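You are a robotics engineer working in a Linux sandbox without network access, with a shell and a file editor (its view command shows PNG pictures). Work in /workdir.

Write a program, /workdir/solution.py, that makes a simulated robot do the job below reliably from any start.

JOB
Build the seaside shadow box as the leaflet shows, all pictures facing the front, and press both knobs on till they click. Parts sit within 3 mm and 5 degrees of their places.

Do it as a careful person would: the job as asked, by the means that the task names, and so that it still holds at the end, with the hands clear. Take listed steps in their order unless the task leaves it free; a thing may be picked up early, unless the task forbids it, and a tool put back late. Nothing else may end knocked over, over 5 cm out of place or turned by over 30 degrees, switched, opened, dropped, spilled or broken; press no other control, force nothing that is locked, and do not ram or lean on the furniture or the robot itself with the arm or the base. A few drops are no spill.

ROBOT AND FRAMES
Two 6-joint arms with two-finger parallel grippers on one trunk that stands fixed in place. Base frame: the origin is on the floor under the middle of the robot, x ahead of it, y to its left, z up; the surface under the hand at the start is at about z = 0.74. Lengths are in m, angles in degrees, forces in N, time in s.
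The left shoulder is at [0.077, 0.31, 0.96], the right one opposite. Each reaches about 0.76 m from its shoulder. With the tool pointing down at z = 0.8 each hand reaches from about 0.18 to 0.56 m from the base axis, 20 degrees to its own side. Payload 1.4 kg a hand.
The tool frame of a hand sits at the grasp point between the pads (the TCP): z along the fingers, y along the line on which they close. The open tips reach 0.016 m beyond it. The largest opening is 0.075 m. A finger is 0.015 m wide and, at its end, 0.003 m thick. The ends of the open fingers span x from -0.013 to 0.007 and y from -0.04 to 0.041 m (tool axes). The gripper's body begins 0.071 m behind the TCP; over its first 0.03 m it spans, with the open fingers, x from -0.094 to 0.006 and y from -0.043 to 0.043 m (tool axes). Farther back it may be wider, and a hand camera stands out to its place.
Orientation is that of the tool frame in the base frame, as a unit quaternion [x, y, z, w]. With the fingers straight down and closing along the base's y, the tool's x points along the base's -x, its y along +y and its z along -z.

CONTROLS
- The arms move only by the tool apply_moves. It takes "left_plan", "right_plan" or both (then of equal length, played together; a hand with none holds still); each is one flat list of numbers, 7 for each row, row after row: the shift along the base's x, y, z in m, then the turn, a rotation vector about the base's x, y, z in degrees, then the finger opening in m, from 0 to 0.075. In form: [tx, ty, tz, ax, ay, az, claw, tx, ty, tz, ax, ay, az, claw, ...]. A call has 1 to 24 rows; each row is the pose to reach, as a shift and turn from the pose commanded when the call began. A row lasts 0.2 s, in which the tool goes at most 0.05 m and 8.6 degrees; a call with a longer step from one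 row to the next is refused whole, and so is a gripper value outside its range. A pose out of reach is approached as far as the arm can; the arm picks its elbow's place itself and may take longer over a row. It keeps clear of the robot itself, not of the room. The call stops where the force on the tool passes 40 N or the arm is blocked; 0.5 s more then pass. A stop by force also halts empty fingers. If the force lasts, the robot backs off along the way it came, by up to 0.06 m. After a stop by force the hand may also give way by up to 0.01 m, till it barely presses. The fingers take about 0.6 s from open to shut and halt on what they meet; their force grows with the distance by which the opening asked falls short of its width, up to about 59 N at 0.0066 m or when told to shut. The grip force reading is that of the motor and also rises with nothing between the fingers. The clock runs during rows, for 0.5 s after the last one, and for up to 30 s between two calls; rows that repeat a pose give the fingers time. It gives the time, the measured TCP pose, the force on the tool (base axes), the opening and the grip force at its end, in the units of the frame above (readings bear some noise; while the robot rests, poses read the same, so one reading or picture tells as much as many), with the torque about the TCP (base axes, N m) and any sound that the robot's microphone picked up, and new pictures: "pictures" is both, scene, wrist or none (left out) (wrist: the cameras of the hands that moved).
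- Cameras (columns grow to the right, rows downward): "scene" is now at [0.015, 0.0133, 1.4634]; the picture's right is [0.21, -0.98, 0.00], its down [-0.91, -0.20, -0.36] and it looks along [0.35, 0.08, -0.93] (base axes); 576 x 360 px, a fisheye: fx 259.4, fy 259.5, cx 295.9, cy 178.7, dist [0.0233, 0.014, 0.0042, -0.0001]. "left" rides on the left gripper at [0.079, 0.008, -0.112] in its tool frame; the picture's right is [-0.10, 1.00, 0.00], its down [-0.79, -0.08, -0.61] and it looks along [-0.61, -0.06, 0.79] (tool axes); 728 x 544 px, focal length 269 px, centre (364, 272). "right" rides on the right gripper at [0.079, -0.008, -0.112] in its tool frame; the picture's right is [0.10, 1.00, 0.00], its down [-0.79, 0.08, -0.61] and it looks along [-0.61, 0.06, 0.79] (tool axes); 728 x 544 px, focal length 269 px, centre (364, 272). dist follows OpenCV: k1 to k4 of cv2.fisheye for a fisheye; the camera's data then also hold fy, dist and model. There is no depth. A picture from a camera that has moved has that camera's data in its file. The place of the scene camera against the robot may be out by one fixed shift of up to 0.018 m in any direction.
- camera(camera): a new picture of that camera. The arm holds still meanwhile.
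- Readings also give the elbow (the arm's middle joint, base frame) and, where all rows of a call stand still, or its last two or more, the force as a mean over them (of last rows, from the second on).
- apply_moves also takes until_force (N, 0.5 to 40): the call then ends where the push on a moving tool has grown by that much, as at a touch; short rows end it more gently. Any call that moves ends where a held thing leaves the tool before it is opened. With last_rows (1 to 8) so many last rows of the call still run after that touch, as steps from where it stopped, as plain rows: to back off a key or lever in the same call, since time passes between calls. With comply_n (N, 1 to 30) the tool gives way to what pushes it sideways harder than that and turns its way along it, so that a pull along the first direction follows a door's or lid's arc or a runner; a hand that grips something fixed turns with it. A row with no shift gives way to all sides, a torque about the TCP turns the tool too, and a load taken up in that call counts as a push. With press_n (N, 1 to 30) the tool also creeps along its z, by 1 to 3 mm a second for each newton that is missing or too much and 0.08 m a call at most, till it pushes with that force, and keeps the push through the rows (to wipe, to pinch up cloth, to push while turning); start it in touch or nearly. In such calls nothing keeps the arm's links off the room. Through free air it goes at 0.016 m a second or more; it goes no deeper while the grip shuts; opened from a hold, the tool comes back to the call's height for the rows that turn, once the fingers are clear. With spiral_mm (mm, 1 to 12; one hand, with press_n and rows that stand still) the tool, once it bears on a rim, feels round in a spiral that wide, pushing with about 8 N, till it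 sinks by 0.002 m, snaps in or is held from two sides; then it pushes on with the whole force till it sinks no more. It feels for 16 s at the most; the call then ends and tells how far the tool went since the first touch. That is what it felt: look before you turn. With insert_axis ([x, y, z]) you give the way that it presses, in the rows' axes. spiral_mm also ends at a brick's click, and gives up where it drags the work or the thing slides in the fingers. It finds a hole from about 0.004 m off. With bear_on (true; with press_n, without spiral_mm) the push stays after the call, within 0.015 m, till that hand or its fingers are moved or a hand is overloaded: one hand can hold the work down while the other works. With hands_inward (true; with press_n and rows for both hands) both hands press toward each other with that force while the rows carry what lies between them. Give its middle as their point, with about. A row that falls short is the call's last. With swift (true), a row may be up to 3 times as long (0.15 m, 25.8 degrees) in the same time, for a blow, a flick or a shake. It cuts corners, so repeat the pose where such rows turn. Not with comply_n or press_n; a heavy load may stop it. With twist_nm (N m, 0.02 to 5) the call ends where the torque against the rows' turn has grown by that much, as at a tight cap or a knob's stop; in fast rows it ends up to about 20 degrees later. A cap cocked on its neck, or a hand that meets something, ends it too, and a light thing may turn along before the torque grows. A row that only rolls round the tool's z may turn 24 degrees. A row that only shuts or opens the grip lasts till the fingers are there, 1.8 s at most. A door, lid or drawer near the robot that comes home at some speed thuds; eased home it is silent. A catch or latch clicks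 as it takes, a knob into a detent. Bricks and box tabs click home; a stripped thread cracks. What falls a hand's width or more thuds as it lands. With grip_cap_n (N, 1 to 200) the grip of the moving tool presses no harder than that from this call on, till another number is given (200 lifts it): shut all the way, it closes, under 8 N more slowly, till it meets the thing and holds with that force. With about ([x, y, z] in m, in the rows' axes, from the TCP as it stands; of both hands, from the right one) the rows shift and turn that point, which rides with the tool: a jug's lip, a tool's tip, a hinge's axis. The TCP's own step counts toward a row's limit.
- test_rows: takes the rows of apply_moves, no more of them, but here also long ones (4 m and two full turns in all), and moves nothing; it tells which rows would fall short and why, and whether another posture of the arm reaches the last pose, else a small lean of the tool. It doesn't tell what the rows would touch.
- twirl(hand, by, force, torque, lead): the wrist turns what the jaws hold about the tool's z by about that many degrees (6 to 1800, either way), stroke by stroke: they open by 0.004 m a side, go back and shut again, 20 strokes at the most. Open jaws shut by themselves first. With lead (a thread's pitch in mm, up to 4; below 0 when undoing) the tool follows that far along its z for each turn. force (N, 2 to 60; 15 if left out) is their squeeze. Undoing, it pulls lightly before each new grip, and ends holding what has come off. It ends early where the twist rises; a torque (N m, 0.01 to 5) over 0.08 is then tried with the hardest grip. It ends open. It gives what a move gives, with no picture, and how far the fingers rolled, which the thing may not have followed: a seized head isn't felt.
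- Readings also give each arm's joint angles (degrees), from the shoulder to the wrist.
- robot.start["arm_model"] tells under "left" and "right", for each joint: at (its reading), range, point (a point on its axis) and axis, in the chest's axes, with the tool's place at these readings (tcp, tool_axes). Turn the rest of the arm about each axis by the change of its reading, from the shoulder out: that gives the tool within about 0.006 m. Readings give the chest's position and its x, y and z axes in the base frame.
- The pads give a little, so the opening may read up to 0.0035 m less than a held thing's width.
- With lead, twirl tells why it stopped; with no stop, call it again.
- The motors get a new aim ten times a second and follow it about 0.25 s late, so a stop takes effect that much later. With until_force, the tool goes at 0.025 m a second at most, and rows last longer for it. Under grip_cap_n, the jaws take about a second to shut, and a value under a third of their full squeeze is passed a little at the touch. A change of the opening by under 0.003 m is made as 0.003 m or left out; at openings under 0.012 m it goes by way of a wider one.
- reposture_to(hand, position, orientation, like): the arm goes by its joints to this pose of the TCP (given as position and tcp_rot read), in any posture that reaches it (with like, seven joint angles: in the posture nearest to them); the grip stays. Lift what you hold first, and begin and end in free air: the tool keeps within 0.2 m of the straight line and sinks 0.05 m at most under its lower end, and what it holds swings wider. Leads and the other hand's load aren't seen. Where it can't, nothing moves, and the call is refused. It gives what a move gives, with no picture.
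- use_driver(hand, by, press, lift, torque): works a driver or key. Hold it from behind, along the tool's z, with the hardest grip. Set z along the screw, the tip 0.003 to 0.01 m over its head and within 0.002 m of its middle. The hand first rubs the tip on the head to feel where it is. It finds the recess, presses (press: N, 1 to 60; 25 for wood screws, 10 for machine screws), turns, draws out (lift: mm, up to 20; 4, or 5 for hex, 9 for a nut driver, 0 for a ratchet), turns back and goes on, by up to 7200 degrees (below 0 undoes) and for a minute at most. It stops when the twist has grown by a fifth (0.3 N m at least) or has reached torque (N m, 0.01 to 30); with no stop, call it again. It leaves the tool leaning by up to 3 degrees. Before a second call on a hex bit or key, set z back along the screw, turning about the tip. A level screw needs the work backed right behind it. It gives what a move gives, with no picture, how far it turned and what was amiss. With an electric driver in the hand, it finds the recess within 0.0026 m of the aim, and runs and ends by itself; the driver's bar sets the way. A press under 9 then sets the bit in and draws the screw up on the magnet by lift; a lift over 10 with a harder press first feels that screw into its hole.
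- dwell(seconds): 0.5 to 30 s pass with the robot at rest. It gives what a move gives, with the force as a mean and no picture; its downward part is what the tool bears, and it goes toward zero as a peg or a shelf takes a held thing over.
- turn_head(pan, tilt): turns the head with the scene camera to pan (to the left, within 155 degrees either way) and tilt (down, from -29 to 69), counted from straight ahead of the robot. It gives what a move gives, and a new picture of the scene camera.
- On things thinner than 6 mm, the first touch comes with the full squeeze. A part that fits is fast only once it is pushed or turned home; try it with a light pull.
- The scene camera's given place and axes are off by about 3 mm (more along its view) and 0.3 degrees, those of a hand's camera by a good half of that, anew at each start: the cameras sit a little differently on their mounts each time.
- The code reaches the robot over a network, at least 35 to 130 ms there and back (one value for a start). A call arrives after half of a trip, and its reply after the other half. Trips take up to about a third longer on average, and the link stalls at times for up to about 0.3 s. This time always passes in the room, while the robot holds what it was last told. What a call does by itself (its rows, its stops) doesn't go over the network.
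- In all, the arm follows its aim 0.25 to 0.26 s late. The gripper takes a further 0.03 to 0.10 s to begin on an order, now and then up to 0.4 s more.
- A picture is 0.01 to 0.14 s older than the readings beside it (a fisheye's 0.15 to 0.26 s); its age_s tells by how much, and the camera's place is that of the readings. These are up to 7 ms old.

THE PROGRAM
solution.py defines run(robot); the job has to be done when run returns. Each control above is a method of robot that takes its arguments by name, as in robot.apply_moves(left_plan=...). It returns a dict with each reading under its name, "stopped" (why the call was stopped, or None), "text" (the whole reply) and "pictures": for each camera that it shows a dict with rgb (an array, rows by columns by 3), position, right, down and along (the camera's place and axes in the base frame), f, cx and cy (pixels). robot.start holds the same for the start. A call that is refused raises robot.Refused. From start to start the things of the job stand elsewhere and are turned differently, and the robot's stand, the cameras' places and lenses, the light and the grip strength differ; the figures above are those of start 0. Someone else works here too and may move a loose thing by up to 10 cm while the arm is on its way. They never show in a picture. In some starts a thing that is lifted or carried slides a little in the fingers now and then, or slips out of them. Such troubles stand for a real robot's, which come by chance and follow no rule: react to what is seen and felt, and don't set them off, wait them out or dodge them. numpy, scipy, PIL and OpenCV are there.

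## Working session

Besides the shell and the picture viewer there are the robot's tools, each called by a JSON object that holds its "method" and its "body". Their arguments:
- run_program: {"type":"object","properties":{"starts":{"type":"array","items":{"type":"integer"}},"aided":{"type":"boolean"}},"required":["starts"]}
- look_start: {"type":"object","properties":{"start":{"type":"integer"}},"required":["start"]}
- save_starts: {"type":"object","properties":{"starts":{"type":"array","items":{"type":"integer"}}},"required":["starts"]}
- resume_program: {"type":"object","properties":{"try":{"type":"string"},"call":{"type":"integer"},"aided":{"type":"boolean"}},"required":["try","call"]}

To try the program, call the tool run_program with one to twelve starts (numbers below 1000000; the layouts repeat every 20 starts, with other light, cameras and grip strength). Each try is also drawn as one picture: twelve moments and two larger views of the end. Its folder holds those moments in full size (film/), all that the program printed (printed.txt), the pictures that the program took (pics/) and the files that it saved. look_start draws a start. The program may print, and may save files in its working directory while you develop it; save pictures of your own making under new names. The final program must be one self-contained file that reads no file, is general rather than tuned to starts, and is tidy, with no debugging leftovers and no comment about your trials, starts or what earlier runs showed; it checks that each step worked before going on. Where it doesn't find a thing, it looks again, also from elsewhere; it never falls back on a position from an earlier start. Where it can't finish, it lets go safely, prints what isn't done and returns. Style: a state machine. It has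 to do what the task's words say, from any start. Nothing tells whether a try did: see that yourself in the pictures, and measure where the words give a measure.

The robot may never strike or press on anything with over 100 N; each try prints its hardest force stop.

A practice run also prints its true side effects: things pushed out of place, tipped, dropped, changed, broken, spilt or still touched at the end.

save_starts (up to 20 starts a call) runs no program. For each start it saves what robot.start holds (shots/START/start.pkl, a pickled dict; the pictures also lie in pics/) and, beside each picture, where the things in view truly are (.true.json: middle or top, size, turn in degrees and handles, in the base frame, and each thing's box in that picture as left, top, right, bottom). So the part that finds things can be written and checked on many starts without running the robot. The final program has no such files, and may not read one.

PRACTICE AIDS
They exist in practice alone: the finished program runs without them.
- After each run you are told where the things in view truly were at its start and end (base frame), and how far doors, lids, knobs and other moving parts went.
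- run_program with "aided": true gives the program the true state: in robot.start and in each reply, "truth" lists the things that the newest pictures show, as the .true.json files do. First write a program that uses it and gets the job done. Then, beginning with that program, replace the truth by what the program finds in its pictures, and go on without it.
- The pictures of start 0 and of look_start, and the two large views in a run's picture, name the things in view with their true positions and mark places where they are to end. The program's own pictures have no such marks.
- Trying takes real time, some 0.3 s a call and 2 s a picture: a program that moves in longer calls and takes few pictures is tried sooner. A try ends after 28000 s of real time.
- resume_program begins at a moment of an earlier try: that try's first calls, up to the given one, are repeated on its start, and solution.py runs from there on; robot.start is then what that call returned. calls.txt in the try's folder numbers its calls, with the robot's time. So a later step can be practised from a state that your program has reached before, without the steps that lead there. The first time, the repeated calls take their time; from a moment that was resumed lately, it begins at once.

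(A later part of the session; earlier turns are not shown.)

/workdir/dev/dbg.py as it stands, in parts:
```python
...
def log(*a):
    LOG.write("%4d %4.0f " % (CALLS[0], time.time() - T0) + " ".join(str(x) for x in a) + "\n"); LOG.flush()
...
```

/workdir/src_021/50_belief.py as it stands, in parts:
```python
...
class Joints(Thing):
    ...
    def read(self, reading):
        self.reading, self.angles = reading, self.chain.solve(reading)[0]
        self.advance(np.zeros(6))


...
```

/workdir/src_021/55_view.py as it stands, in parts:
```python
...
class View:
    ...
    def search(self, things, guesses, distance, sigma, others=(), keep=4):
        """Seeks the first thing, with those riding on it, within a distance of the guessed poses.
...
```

```bash
cd /workdir && sed -n '/STATE carry lighthouse/,/STATE pick big wheel/p' runs/024_start9/log.txt | cut -c1-200; python3 dev/fin.py 024_start9 024_start13 024_start12 024_start14 022_start4 022_start8 022_start10
```

```text
 252  690 STATE carry lighthouse 
 252  690   reach left (0.366 -0.062 0.928) NO WAY
 254  699   reach right (0.186 -0.480 0.990) (-1.5 1.1 -2.6)(-0.1 -0.2 0.0) q (-58 -3 104 77 89 -5) off (-0.2 -0.1 0.4 2.3 0.8 1.8) w33.8
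 256  707   reach left (0.366 -0.062 0.928) (-0.7 -3.1 -0.9)(-0.2 -0.1 0.2) q (57 52 41 86 92 -79) off (-0.5 -0.1 0.3 1.1 -1.7 0.2) w2.9
 257  708   look#66L box  500:0.81:0.86 d2.5 (0.3 0.1 1.5)(0.1 -0.3 -0.1) err(5 -2 0) y-0.1 t0/0 
 259  721   reach right (0.478 -0.224 0.926) (-2.6 1.0 -0.6)(0.2 0.1 0.1) q (3 34 73 67 58 -56) off (-0.2 -0.1 0.4 2.3 0.8 1.8) w33.8
 260  722   look#67R box  500:0.97:0.93 d2.6 (-0.2 1.6 -3.2)(0.5 -0.2 0.1) err(5 -1 0) y-0.1 t0/0 BAD:wave 94:0.14
 260  722     spot lighthouse 216:0.90 d4.1 (1.3 0.0 -0.9)(0.1 -0.1 0.0) err(6 -0 -1) y-0.0 t0/1 => (0.5 2.5 101.7)(0.2 0.2 0.1)
 260  722 STATE insert lighthouse in hand (-0.2 -0.0 2.3)(-0.1 0.1 -0.0) eyes 2
 262  726   settle 2 (-0.7 -2.4 -2.1)(-0.2 -0.2 -0.1) -> (-0.1 -0.4 -0.6)(-0.2 -0.2 0.1)
 263  731   glide (0.7 0.5 -2.3)(-0.4 -0.1 -0.1) w2.9 F(-0.1 -0.6 0.8) T(0.03 0.01 0.01)
 264  733   settle 1 (0.8 -0.0 -3.3)(-0.4 -0.1 -0.1) -> (-0.3 -1.7 -1.6)(-0.7 0.1 -0.1)
 265  735   look#68R box  500:0.96:0.93 d0.2 (-0.0 0.0 0.0)(0.0 -0.0 -0.0) err(5 -1 0) y-0.1 t0/0 BAD:wave 75:0.24
 265  735     spot lighthouse 34:0.76 d1.1 (0.0 0.1 -0.1)(0.0 -0.0 -0.0) err(5 -3 -0) y-0.1 t1/0 => (0.4 1.7 15.1)(0.7 -0.2 0.1)
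 266  737   look#69L box  500:0.79:0.78 d1.6 (0.4 0.2 0.2)(0.1 -0.1 0.2) err(5 -2 0) y-0.1 t0/0 
 266  737     spot lighthouse 122:0.89 d1.1 (0.7 0.5 0.4)(0.5 -0.2 -0.0) err(6 -2 -1) y-0.2 t1/0 => (-0.7 0.9 14.8)(1.0 -0.5 -0.0)
 269  741   settle 3 (0.7 -0.9 -2.2)(-1.0 0.5 0.0) -> (0.5 -0.2 0.8)(-0.6 0.5 0.2)
 270  743    down (0.3 0.0 8.1)(0.5 -0.7 -0.1) F(-4.4 4.3 0.4) T(0.01 -0.04 0.04)
 271  750    push (2, 0.6) (2.5 0.7 0.8)(-0.2 -0.6 -0.2) F(1.1 -2.0 1.7) T(-0.06 0.03 0.03)
 272  752    down (1.4 1.2 0.1)(-0.0 -0.5 0.1) F(-1.2 1.4 2.3) T(-0.05 0.06 -0.07)
 273  755    push (3, 0.0) (2.3 0.7 0.0)(0.0 -0.6 0.0) F(0.7 -1.6 5.3) T(-0.02 0.08 0.00)
 274  757    relax (1.1 1.1 1.4)(0.2 -0.6 0.1) F(-0.8 2.0 -0.8) T(-0.02 0.01 -0.02)
 274  757   lowered (0, 0) h1.4
 275  758   look#70R box  500:0.97:0.93 d1.0 (-0.3 0.4 0.0)(-0.0 -0.0 -0.0) err(5 -2 0) y-0.2 t0/0 BAD:wave 81:0.22
 275  758     spot lighthouse 29:0.69 d1.1 (-0.9 0.1 0.2)(0.0 0.6 -0.0) err(5 -2 1) y-0.0 t0/1 => (0.5 0.8 1.6)(0.2 0.1 0.2)
 276  760   look#71L box  500:0.81:0.78 d1.5 (-0.3 -0.9 0.8)(-0.0 0.0 0.1) err(5 -1 0) y-0.2 t0/0 
 276  760     spot lighthouse 114:0.86 d1.3 (0.6 0.3 0.1)(0.2 -0.6 0.0) err(6 -1 1) y0.1 t0/1 => (-0.3 0.1 1.2)(-0.0 -0.4 0.2)
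 276  760 STATE release lighthouse 
 276  760   settle 0 (0.0 0.0 0.0)(0.0 0.4 -0.2) -> (0.0 0.0 0.0)(0.0 0.4 -0.2)
 277  762   jaws 16.1 (-1.5 2.2 -0.1)(-0.4 -0.1 0.1) F(1.2 -2.3 -0.0) T(0.02 -0.01 0.03)
 278  765   glide (0.8 -0.2 -1.2)(-0.3 0.0 -0.0) w16.1 F(-2.9 4.1 -1.4) T(-0.04 0.00 0.03)
 278  765 STATE inspect lighthouse 
 279  767   look#72R box  500:0.97:0.93 d1.0 (0.0 0.3 -0.0)(-0.0 -0.0 0.0) err(6 -2 0) y-0.1 t0/0 BAD:wave 84:0.11
 279  767     spot lighthouse 78:0.88 d1.7 (-0.2 0.1 -0.9)(-2.0 -0.2 0.1) err(6 -1 -1) y-0.1 t2/3 => (-0.1 0.1 -0.3)(-2.0 -0.2 0.0)
 280  768   look#73L box  500:0.78:0.86 d1.7 (-0.3 -0.2 -0.0)(0.0 -0.1 -0.1) err(5 -1 0) y-0.1 t0/0 
 280  768     spot lighthouse 120:0.95 d1.2 (0.1 0.0 0.3)(-0.3 0.1 0.0) err(6 -2 -1) y-0.1 t2/3 => (-0.0 0.1 -0.1)(-2.4 -0.1 0.1)
 280  768 STATE pick big wheel x0 lean0 yaw-0
== 024_start9
surf              [0.  0.7 1.5 0. ] mean [-0.1  0.6  1.5  0. ] max tilt 0.0
beach huts        [-0.1  0.8  1.5  0. ] mean [-0.1  0.6  1.5  0. ] max tilt 0.0
boat              [-0.5  0.7  1.   0. ] mean [-0.2  0.3  1.   0. ] max tilt 0.0
wave              [0.  0.4 1.  0. ] mean [ 0.3 -0.   1.   0. ] max tilt 0.0
pier              [-0.5  0.8  1.5  0. ] mean [-0.3  0.4  1.5  0. ] max tilt 0.0
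lighthouse        [0.1 5.9 3.5 9. ] mean [ 0.1  8.1  3.4 11.8] max tilt 17.0
big wheel         [-0.5  0.5  1.5  0. ] mean [-0.3  0.4  1.5  0. ] max tilt 0.0
left side panel   [-0.3  0.7  1.   0. ] mean [-0.1  0.8  1.   0. ] max tilt 0.0
right side panel  [-0.4  0.   1.   0. ] mean [-0.4  0.   1.   0. ] max tilt 0.0
sky               [0.7 0.9 1.  0. ] mean [0.7 0.9 1.  0. ] max tilt 0.0
pane              [-0.7  0.5  1.   0. ] mean [-0.7  0.5  1.   0. ] max tilt 0.0
top frame         [-0.7  0.7  1.3  0. ] mean [-0.7  0.7  1.3  0. ] max tilt 0.0
front knob        [-0.1  0.8  1.7  0. ] mean [-0.1  0.8  1.7  0. ] max tilt 0.0
== 024_start13
surf              [-0.   0.   1.5  0. ] mean [-0.1  0.   1.5  0. ] max tilt 0.0
beach huts        [0.  0.  1.5 0. ] mean [-0.3  0.2  1.5  0. ] max tilt 0.0
boat              [0. 0. 1. 0.] mean [-0.3 -0.1  1.   0. ] max tilt 0.0
wave              [1. 0. 1. 0.] mean [0.5 0.  1.  0. ] max tilt 0.0
pier              [1.  0.  1.5 0. ] mean [0.5 0.2 1.5 0. ] max tilt 0.0
lighthouse        [0.  3.  1.5 5. ] mean [ 0.6 -0.9  1.5  3.3] max tilt 5.0
big wheel         [0.  3.  1.5 5. ] mean [-0.1  2.3  1.5  3.6] max tilt 5.0
left side panel   [0.4 0.  1.  0. ] mean [0.2 0.1 1.  0. ] max tilt 0.0
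right side panel  [-0.4  0.   1.   0. ] mean [ 0.1 -0.   1.   0. ] max tilt 0.0
sky               [ 0.  -0.4  1.   0. ] mean [ 0.  -0.4  1.   0. ] max tilt 0.0
pane              [1.  0.4 1.  0. ] mean [1.  0.4 1.  0. ] max tilt 0.0
top frame         [1.  0.  1.3 0. ] mean [1.  0.  1.3 0. ] max tilt 0.0
front knob        [ 0.5 -0.5  1.7  0. ] mean [ 0.5 -0.5  1.7  0. ] max tilt 0.0
== 024_start12
surf              [ 0.5 -0.4  1.5  0. ] mean [ 0.8 -0.1  1.5  0. ] max tilt 0.0
beach huts        [ 0.3 -0.7  1.5  0. ] mean [ 0.7 -0.4  1.5  0. ] max tilt 0.0
boat              [-0.2 -0.4  1.   0. ] mean [ 0.1 -0.1  1.   0. ] max tilt 0.0
wave              [ 0. -1.  1.  0.] mean [ 0.  -0.2  1.   0. ] max tilt 0.0
pier              [ 0.  -0.8  1.5  0. ] mean [ 0.1 -0.6  1.5  0. ] max tilt 0.0
lighthouse        [0.2 0.2 1.5 0. ] mean [0.3 0.1 1.5 0.9] max tilt 3.0
big wheel         [-0.9 -0.3  1.5  0. ] mean [-0.4  0.1  1.5  0. ] max tilt 0.0
left side panel   [-0.4 -1.2  1.   0. ] mean [ 0.1 -0.8  1.   0. ] max tilt 0.0
right side panel  [-0.4  0.6  1.   0. ] mean [0.5 0.5 1.  0. ] max tilt 0.0
sky               [-0.3 -0.8  1.   0. ] mean [ 0.3 -0.3  1.   0. ] max tilt 0.0
pane              [ 0.1 -0.6  1.   0. ] mean [ 0.9 -0.   1.   0. ] max tilt 0.0
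top frame         [-0.8 -0.6  1.3  0. ] mean [-0.  -0.   1.3  0. ] max tilt 0.0
front knob        [-0.4 -1.1  1.7  0. ] mean [ 0.3 -0.6  1.7  0. ] max tilt 0.0
== 024_start14
surf              [-0.1  0.4  1.5  0. ] mean [-0.1  0.4  1.5  0. ] max tilt 0.0
beach huts        [-0.3  0.1  1.5  0. ] mean [-0.2  0.2  1.5  0. ] max tilt 0.0
boat              [0.5 0.2 1.  0. ] mean [0.5 0.2 1.  0. ] max tilt 0.0
wave              [0.2 0.4 1.  0. ] mean [0.2 0.4 1.  0. ] max tilt 0.0
pier              [0.2 0.6 1.5 0. ] mean [0.2 0.6 1.5 0. ] max tilt 0.0
lighthouse        [0.2 0.2 1.5 0. ] mean [0.2 0.2 1.5 0. ] max tilt 0.0
big wheel         [-0.1  0.3  1.5  0. ] mean [-0.1  0.3  1.5  0. ] max tilt 0.0
left side panel   [-0.2  0.2  1.   0. ] mean [-0.2  0.2  1.   0. ] max tilt 0.0
right side panel  [-0.4  0.6  1.   0. ] mean [-0.4  0.6  1.   0. ] max tilt 0.0
sky               [-0.1  0.6  1.   0. ] mean [-0.1  0.6  1.   0. ] max tilt 0.0
pane              [-0.5  0.2  1.   0. ] mean [0.3 0.8 1.  0. ] max tilt 0.0
top frame         [0.  0.  1.3 0. ] mean [0.  0.  1.3 0. ] max tilt 0.0
front knob        [-0.2  0.3  1.7  0. ] mean [-0.2  0.3  1.7  0. ] max tilt 0.0
== 022_start4
surf              [ 0.7 -0.4  1.5  0. ] mean [0.4 0.2 1.5 0. ] max tilt 0.0
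beach huts        [ 0.  -0.7  1.5  0. ] mean [-0.2 -0.   1.5  0. ] max tilt 0.0
boat              [0.1 0.1 1.  0. ] mean [0.1 0.1 1.  0. ] max tilt 0.0
wave              [ 0. -1.  1.  0.] mean [-0.4 -0.1  1.   0. ] max tilt 0.0
pier              [-0.2 -0.7  1.5  0. ] mean [-0.4 -0.3  1.5  0. ] max tilt 0.0
lighthouse        [-0.2 -0.6  1.5  0. ] mean [-0.3 -0.2  1.5  0. ] max tilt 0.0
big wheel         [-0.2 -0.9  1.5  0. ] mean [-0.5 -0.1  1.5  0.1] max tilt 5.0
left side panel   [0.3 0.3 1.  0. ] mean [0.3 0.3 1.  0. ] max tilt 0.0
right side panel  [-0.3 -0.3  1.   0. ] mean [-0.3 -0.3  1.   0. ] max tilt 0.0
sky               [ 0.4 -1.2  1.   0. ] mean [ 0.2 -0.8  1.   0. ] max tilt 0.0
pane              [ 0.4 -0.6  1.   0. ] mean [ 0.4 -0.6  1.   0. ] max tilt 0.0
top frame         [ 0.4 -0.9  1.3  0. ] mean [ 0.4 -0.9  1.3  0. ] max tilt 0.0
front knob        [ 0.3 -0.6  1.7  0. ] mean [ 0.3 -0.6  1.7  0. ] max tilt 0.0
== 022_start8
surf              [0.  0.  1.5 0. ] mean [-0.6  0.   1.5  0. ] max tilt 0.0
beach huts        [-0.   0.   1.5  0. ] mean [-0.3  0.   1.5  0. ] max tilt 0.0
boat              [0. 0. 1. 0.] mean [0. 0. 1. 0.] max tilt 0.0
wave              [0. 0. 1. 0.] mean [-0.1  0.   1.   0. ] max tilt 0.0
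pier              [0.  0.  1.5 0. ] mean [0.  0.  1.5 0. ] max tilt 0.0
lighthouse        [0.  0.  1.5 0. ] mean [0.  0.  1.5 0. ] max tilt 0.0
big wheel         [-0.   0.   1.5  0. ] mean [-0.   0.1  1.5  0.1] max tilt 3.0
left side panel   [0.4 0.  1.  0. ] mean [0.3 0.  1.  0. ] max tilt 0.0
right side panel  [-0.4 -1.   1.   0. ] mean [-0.4 -1.   1.   0. ] max tilt 0.0
sky               [ 0.  -0.4  1.   0. ] mean [ 0.  -0.4  1.   0. ] max tilt 0.0
pane              [ 0.  -0.6  1.   0. ] mean [ 0.  -0.6  1.   0. ] max tilt 0.0
top frame         [0.  0.  1.3 0. ] mean [0.  0.  1.3 0. ] max tilt 0.0
front knob        [-0.5  0.5  1.7  0. ] mean [-0.5  0.5  1.7  0. ] max tilt 0.0
== 022_start10
surf              [0.6 0.  1.5 0. ] mean [ 0.4 -0.1  1.5  0. ] max tilt 0.0
beach huts        [1.3 0.4 1.5 0. ] mean [0.7 0.3 1.5 0. ] max tilt 0.0
boat              [ 0.3 -0.3  1.   0. ] mean [ 0.2 -0.3  1.   0. ] max tilt 0.0
wave              [1. 0. 1. 0.] mean [0.8 0.  1.  0. ] max tilt 0.0
pier              [0.7 0.5 1.5 0. ] mean [0.7 0.4 1.5 0. ] max tilt 0.0
lighthouse        [-0.4  0.8  1.5  0. ] mean [-0.3  0.5  1.5  0. ] max tilt 0.0
big wheel         [0.4 0.1 1.5 0. ] mean [0.4 0.1 1.5 0. ] max tilt 0.0
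left side panel   [ 0.4 -0.4  1.   0. ] mean [ 0.4 -0.4  1.   0. ] max tilt 0.0
right side panel  [ 0.6 -0.6  1.   0. ] mean [0.6 0.2 1.  0. ] max tilt 0.0
sky               [ 1.  -0.4  1.   0. ] mean [1.  0.3 1.  0. ] max tilt 0.0
pane              [-0.  -0.6  1.   0. ] mean [-0.  -0.4  1.   0. ] max tilt 0.0
top frame         [1.  1.  1.3 0. ] mean [1.  1.  1.3 0. ] max tilt 0.0
front knob        [0.4 0.1 1.7 0. ] mean [0.4 0.1 1.7 0. ] max tilt 0.0
back knob         [ 0.6 -0.1  1.7  0. ] mean [ 0.6 -0.1  1.7  0. ] max tilt 0.0
{'name': 'corner knob', 'centre': [0.459, -0.001, 0.859], 'size': [0.018, 0.018, 0.017], 'yaw': 98.0, 'tilt': 0, 'foot_top_z': [0.851, 0.868]}
```

```bash
cd /workdir && grep -E "STATE|TROUBLE|lean |lowered" runs/024_start13/log.txt | cut -c1-150 | grep -v "STATE release\|STATE carry\|STATE inspect"
```

```text
   0    0 STATE survey surf 
   4   15 STATE calibrate surf 
  17   55 STATE arrange surf 
  17   60 STATE drag surf box (0.453 0.075) -158 -> (0.305 0.058) -90
  40  125 STATE arrange surf 
  40  126 STATE pick surf x0 lean-15 yaw180
  55  176 STATE insert surf in hand (-1.6 -0.0 -1.1)(-0.0 -0.2 -0.1) eyes 2
  67  213   lowered (0, 0) h1.2
  73  225 STATE pick beach huts x0 lean-15 yaw180
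  86  257 STATE insert beach huts in hand (-0.4 -0.0 -1.6)(-0.1 0.3 -0.0) eyes 2
  96  287   lowered (0, 0) h1.0
 102  299 STATE pick boat x0 lean-15 yaw180
 118  346 STATE insert boat in hand (-1.0 0.0 -0.5)(-0.7 -0.3 0.1) eyes 2
 131  375   lowered (0, 0) h0.6
 137  386 STATE pick wave x0 lean-15 yaw180
 149  420 STATE insert wave in hand (0.0 0.0 -0.1)(-1.0 0.3 0.1) eyes 2
 158  449   lowered (0, 0) h-0.1
 164  460 STATE pick pier x-12 lean0 yaw180
 177  498 STATE insert pier in hand (-0.6 -0.0 -0.3)(0.5 -0.1 -0.1) eyes 2
 189  529   lowered (0, 0) h0.4
 195  540 STATE pick lighthouse x0 lean0 yaw180
 210  587 STATE insert lighthouse in hand (-0.9 0.0 -0.4)(0.5 -0.3 -0.0) eyes 2
 225  620   lowered (0, 0) h0.3
 231  632 STATE pick big wheel x0 lean-15 yaw180
 246  663 STATE insert big wheel in hand (0.5 -0.0 0.1)(-0.1 0.7 -0.1) eyes 2
 257  693   lowered (0, 0) h-0.7
 263  702 STATE review left side panel 
 267  711     lean surf (-0.1 -0.0 0.0)(-1.5 0.0 0.1) err(3 1 -1) y0.3 t1/0
 267  711     lean beach huts (-0.1 0.1 -0.0)(0.3 -0.0 0.0) err(2 1 -1) y0.2 t0/0
 267  712     lean boat (-0.0 -0.0 -0.0)(0.1 -0.0 -0.0) err(3 1 -0) y0.2 t0/0
 267  712     lean wave (0.0 -0.0 -0.0)(-0.3 0.0 -0.0) err(3 2 -0) y0.1 t0/0
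 267  712     lean pier (0.0 0.0 -0.0)(0.1 0.0 -0.1) err(2 1 -1) y0.1 t0/0
 267  712     lean lighthouse (0.0 0.0 -0.0)(0.1 -0.0 0.0) err(3 2 -1) y0.2 t0/0
 267  712     lean big wheel (-0.0 -0.0 -0.0)(-2.1 0.0 0.0) err(3 1 -1) y0.2 t2/2
 267  712 STATE pick left side panel x0 lean0 yaw-0
 287  780 STATE insert left side panel in hand (0.7 -0.0 6.1)(0.0 -1.6 0.0) eyes 2
 306  837   lowered (0, 0) h2.6
 312  847 STATE pick right side panel x0 lean-15 yaw-0
 331  917 STATE insert right side panel in hand (0.2 -0.1 0.2)(-0.2 -0.1 -0.0) eyes 2
 345  952   lowered (0, 0) h0.1
 351  963 STATE make_way sky 
 351  964 STATE drag sky box (0.320 0.055) -91 -> (0.305 0.058) -90
 371 1027 STATE make_way sky 
 371 1028 STATE drag sky box (0.307 0.058) -90 -> (0.305 0.058) -90
 390 1083 STATE make_way sky 
 390 1085 STATE drag sky box (0.306 0.058) -90 -> (0.305 0.058) -90
 407 1132 STATE make_way sky 
 407 1133 STATE drag sky box (0.306 0.058) -90 -> (0.305 0.058) -90
 426 1182 STATE make_way sky 
 426 1184 STATE drag sky box (0.306 0.058) -90 -> (0.305 0.058) -90
 445 1236 STATE make_way sky 
 445 1238 STATE drag sky box (0.305 0.057) -90 -> (0.305 0.058) -90
 463 1285 STATE straighten sky 
 463 1285 STATE pick big wheel x0 lean-15 yaw180
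 471 1302 STATE insert big wheel in hand (0.5 0.0 0.1)(0.0 -0.5 -0.0) eyes 1
 472 1304   lowered (0, 0) h0.2
 477 1312 STATE arrange sky 
 477 1315 STATE pick sky x0 lean-30 yaw-0
 497 1376 STATE insert sky in hand (-0.7 -0.0 -0.7)(0.7 -0.2 -0.3) eyes 2
 514 1414   lowered (0, 0) h-0.3
 520 1430 STATE pick pane x0 lean-15 yaw-0
 538 1491 STATE insert pane in hand (-1.4 -0.0 -3.9)(-0.7 -0.2 0.1) eyes 2
 561 1567   lowered (0, 0) h3.3
 573 1599 TROUBLE the pane is not seen in its place
 573 1599 STATE recover pane 
 576 1602 STATE survey pane 
 582 1624 STATE pick pane x0 lean-15 yaw-0
 589 1641 STATE insert pane in hand (0.9 -0.0 -0.9)(-0.0 -0.1 -0.0) eyes 1
 592 1649   lowered (0, 0) h1.0
 596 1655 STATE review top frame 
 599 1662     lean surf (-0.0 0.0 -0.0)(-0.5 0.0 0.1) err(3 1 -1) y0.2 t0/0
 599 1662     lean beach huts (-0.0 0.0 0.0)(0.1 0.0 0.1) err(2 1 -1) y0.1 t0/0
 599 1662     lean boat (-0.0 -0.0 0.0)(-0.3 -0.0 -0.0) err(3 1 -1) y0.0 t0/0
 599 1662     lean wave (0.0 -0.0 -0.0)(-0.6 0.0 -0.0) err(3 2 -1) y0.0 t0/0
 599 1662     lean pier (0.0 -0.0 0.0)(0.0 0.0 0.0) err(2 2 -1) y0.1 t0/0
 599 1662     lean lighthouse (0.1 0.0 0.0)(5.0 0.0 -0.0) err(2 2 -1) y0.0 t5/5
 599 1663     lean big wheel (0.0 0.0 0.0)(0.0 0.0 0.0) err(0 1 -1) y0.1 t0/3
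 599 1663 STATE straighten top frame 
 599 1663 STATE pick lighthouse x0 lean-15 yaw180
 609 1693 STATE insert lighthouse in hand (-1.1 0.0 -0.8)(-0.0 -0.8 -0.0) eyes 1
 610 1695   lowered (0, 0) h0.0
 615 1705 STATE straighten top frame 
 615 1705 STATE review top frame 
 621 1728     lean surf (-0.0 0.0 -0.0)(-0.5 0.0 0.0) err(2 1 -1) y-0.0 t0/0
 621 1729     lean beach huts (-0.0 0.0 -0.0)(0.3 -0.0 0.1) err(2 1 -1) y0.0 t0/0
 621 1729     lean boat (-0.0 -0.0 0.0)(-0.0 -0.0 -0.1) err(2 1 -0) y-0.1 t0/0
 621 1729     lean wave (0.0 -0.0 -0.0)(-0.4 0.0 0.1) err(2 2 -0) y0.0 t0/0
 621 1729     lean pier (0.0 -0.0 0.0)(0.1 0.0 0.1) err(2 2 -1) y0.0 t0/0
 621 1729     lean lighthouse (0.1 0.0 -0.0)(-0.7 0.0 -0.0) err(1 1 -1) y-0.1 t1/2
 621 1729     lean big wheel (-0.0 -0.1 0.0)(-3.3 -0.0 0.0) err(3 1 -1) y-0.0 t3/3
 621 1729 STATE pick top frame x0 lean-15 yaw180
 635 1768 STATE insert top frame in hand (0.3 -0.0 -0.1)(-0.0 0.1 0.1) eyes 1
 644 1798   lowered (0, 0) h0.1
 648 1813 STATE pick front knob x-0 lean0 yaw-105
 661 1860 STATE insert front knob in hand (-0.3 0.0 -1.9)(-0.7 1.5 0.0) eyes 1
 675 1927   lowered (0, 0) h3.9
 682 1973   lowered (0, 0) h3.6
 689 2015   lowered (0, 1.2) h3.7
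 696 2059   lowered (0, -1.2) h3.4
 703 2104   lowered (2, 0) h3.4
 710 2146   lowered (-2, 0) h3.7
 714 2153 STATE poke front knob 
 730 2189 TROUBLE the front knob does not sit right
 730 2189 STATE recover front knob 
 732 2192 STATE survey front knob 
 735 2202 STATE pick front knob x0 lean-15 yaw-0
 742 2221 STATE insert front knob in hand (0.4 -0.0 0.5)(-0.0 -0.1 0.1) eyes 1
 745 2231   lowered (0, 0) h1.2
 746 2232 STATE press front knob 
 751 2244 STATE pick back knob x0 lean0 yaw180
 763 2276 STATE insert back knob in hand (-0.4 0.0 0.4)(0.1 0.5 0.0) eyes 1
 771 2299   lowered (0, 0) h0.4
 772 2300 STATE press back knob 
 781 2333 STATE tidy  
```

```bash
cd /workdir && python3 dev/lk.py 024_start9 84,85,88 230,150,500,400; sed -n 76,95p src/40_parts.py; sed -n 148,162p src/40_parts.py; sed -n 210,267p src/40_parts.py
```

```text
84 [np.float64(1.6371316994226204)]
85 [np.float64(1.5540750423711447)]
88 [np.float64(1.6139723182782455)]
def lighthouse_mesh():
    def band(z0, z1):
        a, b = (10.3 - (z - 25) * 4 / 45 for z in (z0, z1))
        return [(-a, z0), (a, z0), (b, z1), (-b, z1)]

    return plate([tab(22), ([(-18, 9.5), (18, 9.5), (16, 20), (11, 25), (-12, 25), (-17, 21)], (105, 95, 88)),
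                  (band(25, 70), RED), (rectangle(-8.3, 8.3, 70, 73), (35, 32, 30)),
                  (rectangle(-5, 5, 73, 79.7), YELLOW), ([(-6.8, 79.7), (6.8, 79.7), (0, 87)], RED)],
                 [(band(z0, z1), WHITE) for z0, z1 in ((25, 31.7), (39.5, 46.7), (54.5, 61.7))])


def wheel_mesh():
    cabins = disc(0, 58, 23.5, 12)
    return plate([tab(26), (disc(0, 58, 29, 24), PALE_BLUE),
                  ([(-19.7, 9.5), (19.7, 9.5), (10.5, 31.5), (-10.5, 31.5)], PALE_BLUE)],
                 [(stroke((0, 58), (x, 9.5), 2.5), (70, 82, 92)) for x in (-16, 16)]
                 + [(disc(x, z, 3.7, 10), (RED, YELLOW, (125, 75, 165))[k % 3]) for k, (x, z) in enumerate(cabins)]
                 + [(disc(0, 58, 3, 10), RED)])



# For each cutout: its mesh, the length of its tab, its holder on the board, its socket in the box,
# the height to which the fingertips reach down, and where along it they may pinch.
CUTOUTS = {
    "surf": (breakers(128, 7, 25, 4.5, (165, 205, 200), WHITE, 60), 60, (-62, -105), (0, -36), 12.5, (-18, 0, 18)),
    "beach huts": (huts_mesh(), 30, (85, -105), (-36, -17), 27, (0,)),
    "boat": (boat_mesh(), 18, (85, -50), (38, -17), 32, (0,)),
    "wave": (breakers(132, 6, 36, 4.5, NAVY, (130, 170, 215), 76), 76, (-62, -50), (0, 1), 19, (-11, 0, 5, 11)),
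    "pier": (pier_mesh(), 38, (-75, 10), (-32, 19), 37, (-12,)),
    "lighthouse": (lighthouse_mesh(), 22, (95, 10), (48, 21), 54, (0,)),
    "big wheel": (wheel_mesh(), 26, (15, 10), (4, 37), 60, (0,)),
}
SIDE_HOLDERS, SKY_HOLDER, PANE_HOLDER, RAILS = ((66, 85), (-66, 85)), (-30, 115), (-30, 60), (-108, 48)
HOLDER_DEPTH = 12.0

# ---------------------------------------------------------------------------
# The hand, in the tool frame (mm)
# ---------------------------------------------------------------------------
FINGER_TIP = 16 * MM
# Up the finger: height, far edge, thickness.
FINGER_PROFILE = np.array([(15.7, -3.8, 2.8), (9.2, -12, 3.9), (-0.8, -21.6, 5.5), (-12.8, -31.5, 7.9),
                           (-25.8, -44.5, 13.3), (-34, -55, 16.6), (-41, -67, 19.5), (-46.5, -80, 21.7),
                           (-50.5, -94, 23.4), (-61, -94, 26)])
MIRROR = pose(matrix=np.diag([1.0, -1.0, 1.0]))
DOWN = pose(matrix=np.diag([-1.0, 1.0, -1.0]))


def finger_rings(heights):
    rings = []
    for z in heights:
        far, thick = (np.interp(-z, -FINGER_PROFILE[:, 0], FINGER_PROFILE[:, k]) for k in (1, 2))
        inner = (15.7 - z) * 0.038
        rings.append([(far, inner, z), (6.6, inner, z), (6.6, thick, z), (far, 0.2 * inner + 0.8 * thick, z)])
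    return np.array(rings)


def finger_mesh():
    mesh, rings = Mesh(), finger_rings(FINGER_PROFILE[:, 0])
    for lower, upper in zip(rings, rings[1:]):
        mesh.loft(lower, upper, (50, 50, 52))
    mesh.shades = [1.0] * len(mesh.shades)
    return mesh


FINGER = finger_mesh()
CARRIAGE = Mesh().block((-94, 8), (-28, 29), (-72, -53), CHARCOAL)
PALM = (Mesh().block((-94, 7), (-50, 50), (-100, -62), CHARCOAL).drum(-44, 0, (-200, -100), (34, 34), CHARCOAL)
        .block((69, 89), (-16, 16), (-140, -124), CHARCOAL))


def hand_items(T, width):
    jaws = T @ shift(y=width / 2), T @ MIRROR @ shift(y=width / 2)
    return [(mesh, jaw) for mesh in (FINGER, CARRIAGE) for jaw in jaws] + [(PALM, T)]


def finger_probes():
    """Points on a finger's outer face, and closely along its far edge, which overhangs what is pinched."""
    rings = finger_rings(np.arange(15.7, -62, -7.0))
    edge = finger_rings(np.interp(np.linspace(0, 8, 21), range(10), FINGER_PROFILE[:, 0]))
    return np.vstack([rings[:, 2] + share * (rings[:, 3] - rings[:, 2]) for share in (0, 0.33, 0.67)]
                     + [edge[:, 0], edge[:, 3], (edge[:, 0] + edge[:, 3])[10:] / 2])


FINGER_PROBES = finger_probes()


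def hand_probes(width):
    """Balls (x, y, z, radius in m) that outline the hand with its camera."""
    outer = FINGER_PROBES + (0, width / 2 / MM, 0)
    fingers = np.c_[np.vstack([outer, outer * (1, -1, 1)]), np.zeros(2 * len(outer))]
    body = [(x, y, -74, 12) for x in np.linspace(-82, -5, 6) for y in np.linspace(-36, 36, 5)]
    wrist = [(-44, 0, -115, 40), (-44, 0, -165, 45), (20, 0, -122, 8), (45, 0, -120, 8), (82, 0, -117, 22)]
    return np.vstack([fingers, body, wrist]) * MM
```

View /workdir/v/a.png

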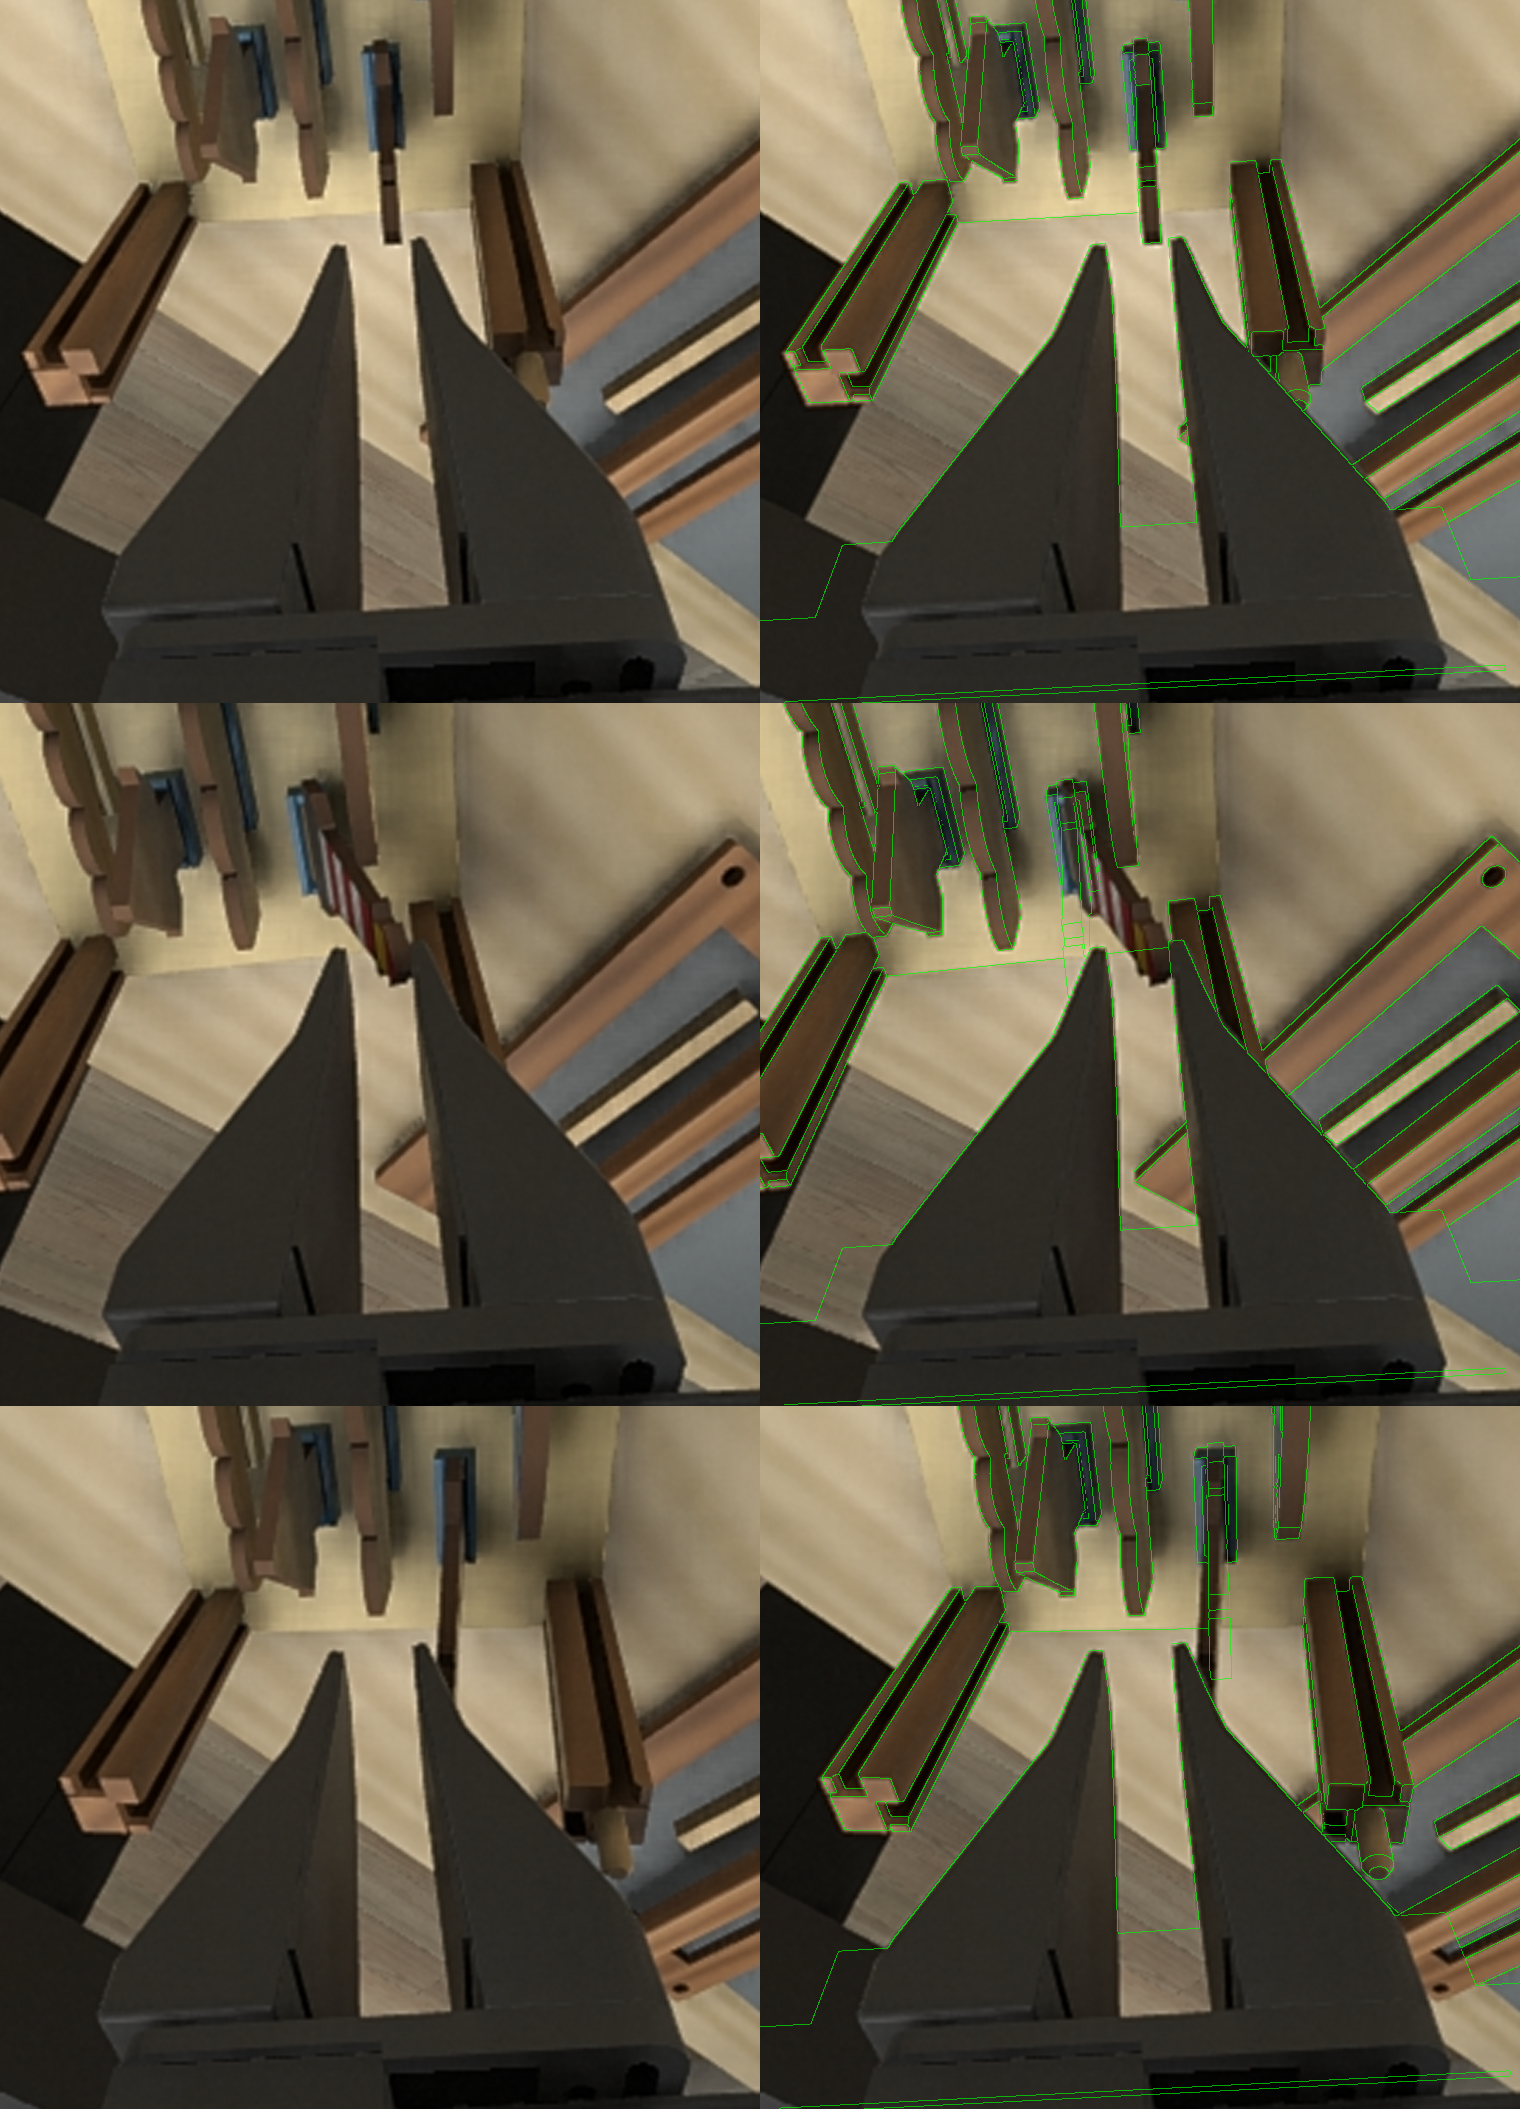

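```bash
cd /workdir && cat > /tmp/rel.py <<'EOF'
import glob,re
for d in sorted(glob.glob('runs/0[12][0-9]_start*')):
    if int(d[5:8])<16: continue
    try: L=open(d+'/log.txt').read().split('\n')
    except: continue
    for i,l in enumerate(L):
        m=re.search('STATE release (lighthouse|big wheel)',l)
        if m:
            name=m.group(1)
            pre=[x for x in L[i-6:i] if 'spot' in x][-1:]
            rel=[x for x in L[i-9:i] if 'relax' in x][-1:]
            jaws=[x for x in L[i:i+5] if 'jaws' in x][:1]
            st=[x for x in L[i:i+3] if 'settle' in x][:1]
            post=[x for x in L[i:i+12] if 'spot '+name in x][-1:]
            g=lambda xs,p: (re.search(p,xs[0]).group(1) if xs and re.search(p,xs[0]) else '-')
            print(d[5:].ljust(12),name[:5],'pre',g(pre,r'(t\d+/\d+)'),g(pre,r'=> (.*)').ljust(34),'sq',g(st,r'settle (\d)'),g(rel,r'(F\(.*)').ljust(36),g(jaws,r'jaws (.*?) F').ljust(42),'post',g(post,r'(t\d+/\d+)'),g(post,r'=> \(.*?\)\((\S+)'))
EOF
python3 /tmp/rel.py
```

```text
018_start1   light pre t0/0 (0.7 -0.5 0.4)(-0.0 -0.2 -0.1)     sq - F(-1.0 0.2 0.8) T(0.04 0.01 0.01)    12.4 (0.3 0.1 1.4)(0.0 -0.1 -0.0)          post t0/0 0.0
018_start1   big w pre t1/1 (-0.0 -0.1 1.3)(0.4 0.5 -0.5)      sq - F(-0.2 0.1 -0.2) T(-0.01 0.02 0.01)  13.0 (-0.3 -0.2 0.4)(-0.0 -0.0 -0.0)       post t0/0 0.2
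018_start2   light pre t1/1 (0.6 0.3 0.9)(0.5 0.2 0.2)         sq - F(-0.5 0.9 1.6) T(0.01 0.01 0.01)    12.2 (0.4 -1.3 -0.7)(0.1 -0.0 0.1)         post t0/0 0.1
018_start2   big w pre t0/0 (-0.7 -0.0 0.2)(-0.0 0.4 -0.1)     sq - F(1.5 -0.9 -0.5) T(0.00 -0.03 0.01)  13.0 (0.6 -1.0 -0.4)(0.0 -0.1 -0.0)        post t3/4 3.5
018_start4   light pre t0/0 (0.7 0.1 1.9)(0.2 -0.1 -0.2)       sq - F(-2.9 1.8 -0.4) T(0.02 -0.04 0.02)  12.2 (0.0 1.4 0.2)(-0.1 -0.1 0.1)          post t0/0 0.1
018_start4   big w pre t0/0 (-0.1 -0.2 -0.5)(0.0 -0.1 -0.2)    sq - F(0.9 -1.0 1.1) T(0.02 0.04 0.00)    13.2 (0.2 1.3 0.3)(0.0 -0.1 -0.0)          post t0/0 -0.0
018_start6   light pre t1/1 (2.1 0.2 0.9)(0.6 -1.0 0.2)        sq - F(-1.5 1.5 0.8) T(-0.05 -0.01 0.01)  12.2 (-0.4 -0.6 -0.4)(0.2 0.0 -0.1)        post t3/3 2.7
018_start6   big w pre t1/1 (0.5 0.3 1.8)(1.0 0.2 0.3)         sq - F(-2.1 2.3 -1.2) T(0.01 -0.02 0.02)  13.2 (-0.9 -0.6 0.4)(0.3 -0.2 -0.0)        post t3/3 2.5
021_start15  light pre t1/0 (1.2 0.5 1.4)(0.5 -0.5 0.1)        sq 0 F(-1.2 -0.1 0.7) T(0.00 -0.04 0.01)  16.1 (0.9 -0.4 0.0)(0.1 0.1 -0.1)          post t1/0 0.1
021_start15  big w pre t0/0 (-1.1 0.1 0.5)(-0.2 0.4 -0.1)      sq 0 F(-0.9 0.8 0.0) T(0.01 -0.01 0.01)   28.1 (0.6 1.6 0.3)(-0.1 0.1 -0.1)          post t4/4 4.2
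021_start15  big w pre t4/4 (-1.0 0.3 0.3)(4.1 0.3 -0.3)       sq 1 F(-1.9 2.1 -0.9) T(0.01 -0.02 0.06)  28.1 (0.3 -0.7 0.4)(0.1 0.1 -0.0)          post t5/5 5.2
021_start15  big w pre t4/5 (-1.6 0.4 0.1)(4.4 0.9 -0.4)       sq 1 F(-1.9 2.5 0.1) T(-0.03 -0.01 0.01)  28.1 (0.2 -0.4 -0.1)(0.1 0.1 -0.0)         post t0/0 0.0
021_start6   light pre t1/1 (2.2 -0.3 0.6)(-0.1 -0.8 -0.1)     sq 0 F(0.0 0.4 1.4) T(0.05 0.05 -0.01)    28.1 (0.0 0.4 -0.8)(0.1 0.1 -0.0)          post t0/0 0.0
021_start6   big w pre t0/0 (-0.3 -0.0 1.0)(0.3 0.0 -0.0)      sq 0 F(-2.6 2.3 -0.9) T(-0.01 0.00 0.01)  28.1 (-0.6 -0.3 -0.6)(0.1 0.0 -0.0)        post t3/3 -3.2
021_start6   big w pre t3/3 (-0.5 0.1 1.1)(-3.0 0.6 0.0)       sq 1 F(-1.6 2.2 0.7) T(-0.01 0.00 -0.02)  28.1 (0.0 -0.1 0.1)(-0.0 -0.0 0.0)         post t0/0 0.1
021_start9   light pre t1/0 (-1.1 -0.1 -0.8)(-0.4 0.3 0.3)     sq 0 F(-1.6 0.5 0.4) T(-0.01 0.00 0.06)   28.1 (-0.1 1.0 -0.5)(-0.1 -0.1 0.1)        post t0/0 0.1
021_start9   big w pre t1/1 (-0.8 0.3 0.7)(-1.3 -0.0 -0.2)     sq 0 F(-1.7 2.5 -0.4) T(-0.04 -0.03 -0.02) 28.1 (0.6 1.9 0.7)(-0.1 0.0 0.1)           post t0/0 0.3
022_start10  light pre t1/0 (0.5 0.3 0.1)(0.5 -0.3 0.2)        sq 0 F(1.9 -2.3 0.9) T(0.05 -0.03 0.03)   22.4 (0.7 1.0 0.2)(-0.3 0.2 0.0)           post t0/0 0.0
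022_start10  big w pre t1/0 (-0.2 0.1 -0.2)(0.5 -0.3 -0.1)     sq 0 F(0.9 -1.5 1.7) T(0.02 0.03 -0.04)   28.1 (0.3 0.1 0.0)(-0.1 0.0 -0.0)          post t0/0 0.0
022_start4   light pre t1/1 (0.4 -0.3 -0.4)(0.0 0.6 0.0)       sq 0 F(-1.1 0.7 -0.9) T(-0.01 -0.01 0.01) 16.2 (0.7 1.7 -0.1)(-0.1 -0.0 0.1)         post t0/0 -0.0
022_start4   big w pre t1/0 (-1.7 -0.1 0.4)(0.2 0.7 0.2)       sq 0 F(-1.8 0.1 0.3) T(0.00 0.00 0.03)    28.1 (0.9 -0.5 0.2)(-0.0 0.1 -0.0)         post t5/5 -4.9
022_start4   big w pre t5/5 (-1.8 -0.4 -0.3)(-5.1 1.2 0.4)     sq 1 F(0.6 1.4 -0.1) T(-0.01 -0.01 -0.03) 28.1 (0.0 1.5 0.1)(0.1 -0.1 0.1)           post t0/0 -0.0
022_start8   light pre t1/2 (-0.1 0.3 1.6)(-0.1 0.9 0.4)       sq 0 F(0.4 -0.2 1.2) T(-0.01 -0.02 0.02)  16.2 (-0.7 -1.3 0.2)(0.1 -0.0 -0.0)        post t0/0 -0.1
022_start8   big w pre t0/0 (-0.7 0.5 0.2)(0.2 0.0 0.0)        sq 0 F(1.6 -0.6 0.7) T(-0.01 0.04 -0.01)  28.1 (-0.6 -1.6 -0.1)(0.2 0.1 0.0)         post t3/3 -2.7
022_start8   big w pre t2/3 (-1.0 0.4 -0.1)(-2.4 0.5 -0.1)     sq 1 F(-0.9 0.6 1.2) T(-0.03 -0.01 0.02)  28.1 (0.9 0.2 0.2)(-0.1 0.1 -0.1)          post t0/0 -0.0
024_start12  light pre t1/1 (2.1 0.1 0.8)(-0.2 -1.0 0.3)       sq 0 F(-2.1 1.2 -0.5) T(-0.03 0.01 -0.03) 16.1 (1.5 0.7 0.2)(-0.1 -0.0 -0.0)         post t2/3 -2.4
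024_start12  big w pre t1/0 (-0.0 0.0 1.1)(0.3 0.5 -0.3)       sq 0 F(0.8 0.1 -0.2) T(0.00 0.05 0.00)    28.1 (-0.2 -1.1 0.2)(-0.1 -0.1 -0.1)       post t0/0 0.2
024_start12  light pre t3/3 (2.6 0.1 -1.0)(-2.9 -1.1 0.1)      sq 1 F(2.2 -3.7 1.1) T(-0.01 0.04 0.01)   16.1 (0.4 -2.4 0.3)(-0.1 0.1 0.1)          post t2/2 2.1
024_start13  light pre t1/0 (1.4 0.4 0.1)(0.4 0.2 -0.1)        sq 0 F(0.1 2.0 -0.6) T(-0.02 0.00 0.01)   16.0 (0.8 -0.2 -0.4)(-0.0 0.0 0.0)         post t0/0 0.1
024_start13  big w pre t0/0 (0.6 0.3 -0.6)(-0.0 0.2 0.0)       sq 0 F(-0.8 0.2 0.4) T(0.01 -0.03 -0.03)  28.0 (1.1 0.3 -0.3)(0.0 -0.2 -0.2)         post t2/2 -2.1
024_start13  big w pre t2/2 (0.6 0.5 -0.1)(-1.9 0.0 0.3)       sq 1 F(-0.2 0.6 -0.7) T(-0.01 -0.05 -0.02) 28.0 (0.1 -0.1 0.1)(-0.2 -0.2 0.0)         post t0/2 -0.1
024_start13  light pre t6/5 (1.1 0.7 0.4)(5.8 0.1 -0.1)        sq 1 F(-0.4 0.3 0.2) T(0.00 -0.02 -0.02)  28.4 (0.1 0.1 -0.1)(-0.0 0.0 -0.1)         post t2/2 -1.8
024_start14  light pre t1/0 (0.7 0.3 0.7)(0.3 -0.7 -0.2)       sq 0 F(-1.6 0.5 0.0) T(-0.01 -0.02 0.03)  16.0 (0.3 -0.5 -0.1)(0.0 -0.0 0.1)         post t0/0 0.1
024_start14  big w pre t0/0 (-1.2 0.1 -0.2)(-0.3 0.2 0.2)      sq 0 F(-0.4 1.2 0.4) T(0.03 -0.04 0.01)   28.0 (0.7 0.8 0.0)(0.1 -0.0 0.1)           post t0/0 0.0
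024_start17  light pre t1/1 (-1.7 0.4 0.6)(0.3 1.3 -0.2)       sq 0 F(-0.4 2.5 1.1) T(-0.05 0.01 -0.03)  22.3 (-1.6 0.2 0.3)(-0.0 -0.1 -0.1)        post t2/3 -2.2
024_start17  big w pre t0/0 (0.2 0.1 0.3)(0.1 0.4 -0.1)        sq 0 F(-0.3 0.8 -0.5) T(-0.05 0.00 -0.02) 28.2 (-0.7 1.7 -0.0)(-0.3 -0.0 0.1)        post t0/0 -0.1
024_start18  light pre t1/1 (0.6 0.2 0.4)(0.5 -0.4 0.1)        sq 0 F(-1.3 0.1 0.0) T(0.01 0.01 0.01)    16.1 (-0.2 0.1 -0.1)(-0.0 -0.0 -0.0)       post t0/0 -0.2
024_start18  big w pre t1/0 (-0.6 0.5 -0.2)(0.6 0.1 0.1)       sq 0 F(-0.9 0.6 -0.3) T(-0.01 0.00 0.01)  28.1 (-0.2 -0.4 -0.1)(-0.0 -0.0 0.1)       post t0/0 -0.1
024_start9   light pre t0/1 (-0.3 0.1 1.2)(-0.0 -0.4 0.2)      sq 0 F(-0.8 2.0 -0.8) T(-0.02 0.01 -0.02) 16.1 (-1.5 2.2 -0.1)(-0.4 -0.1 0.1)        post t2/3 -2.4
024_start9   big w pre t0/0 (-0.1 0.3 -0.1)(-0.2 -0.5 0.1)     sq 0 F(-1.4 -0.4 -0.4) T(0.02 0.01 0.05)  28.1 (0.2 1.3 2.2)(-0.2 -0.0 0.0)          post t0/0 0.1
```

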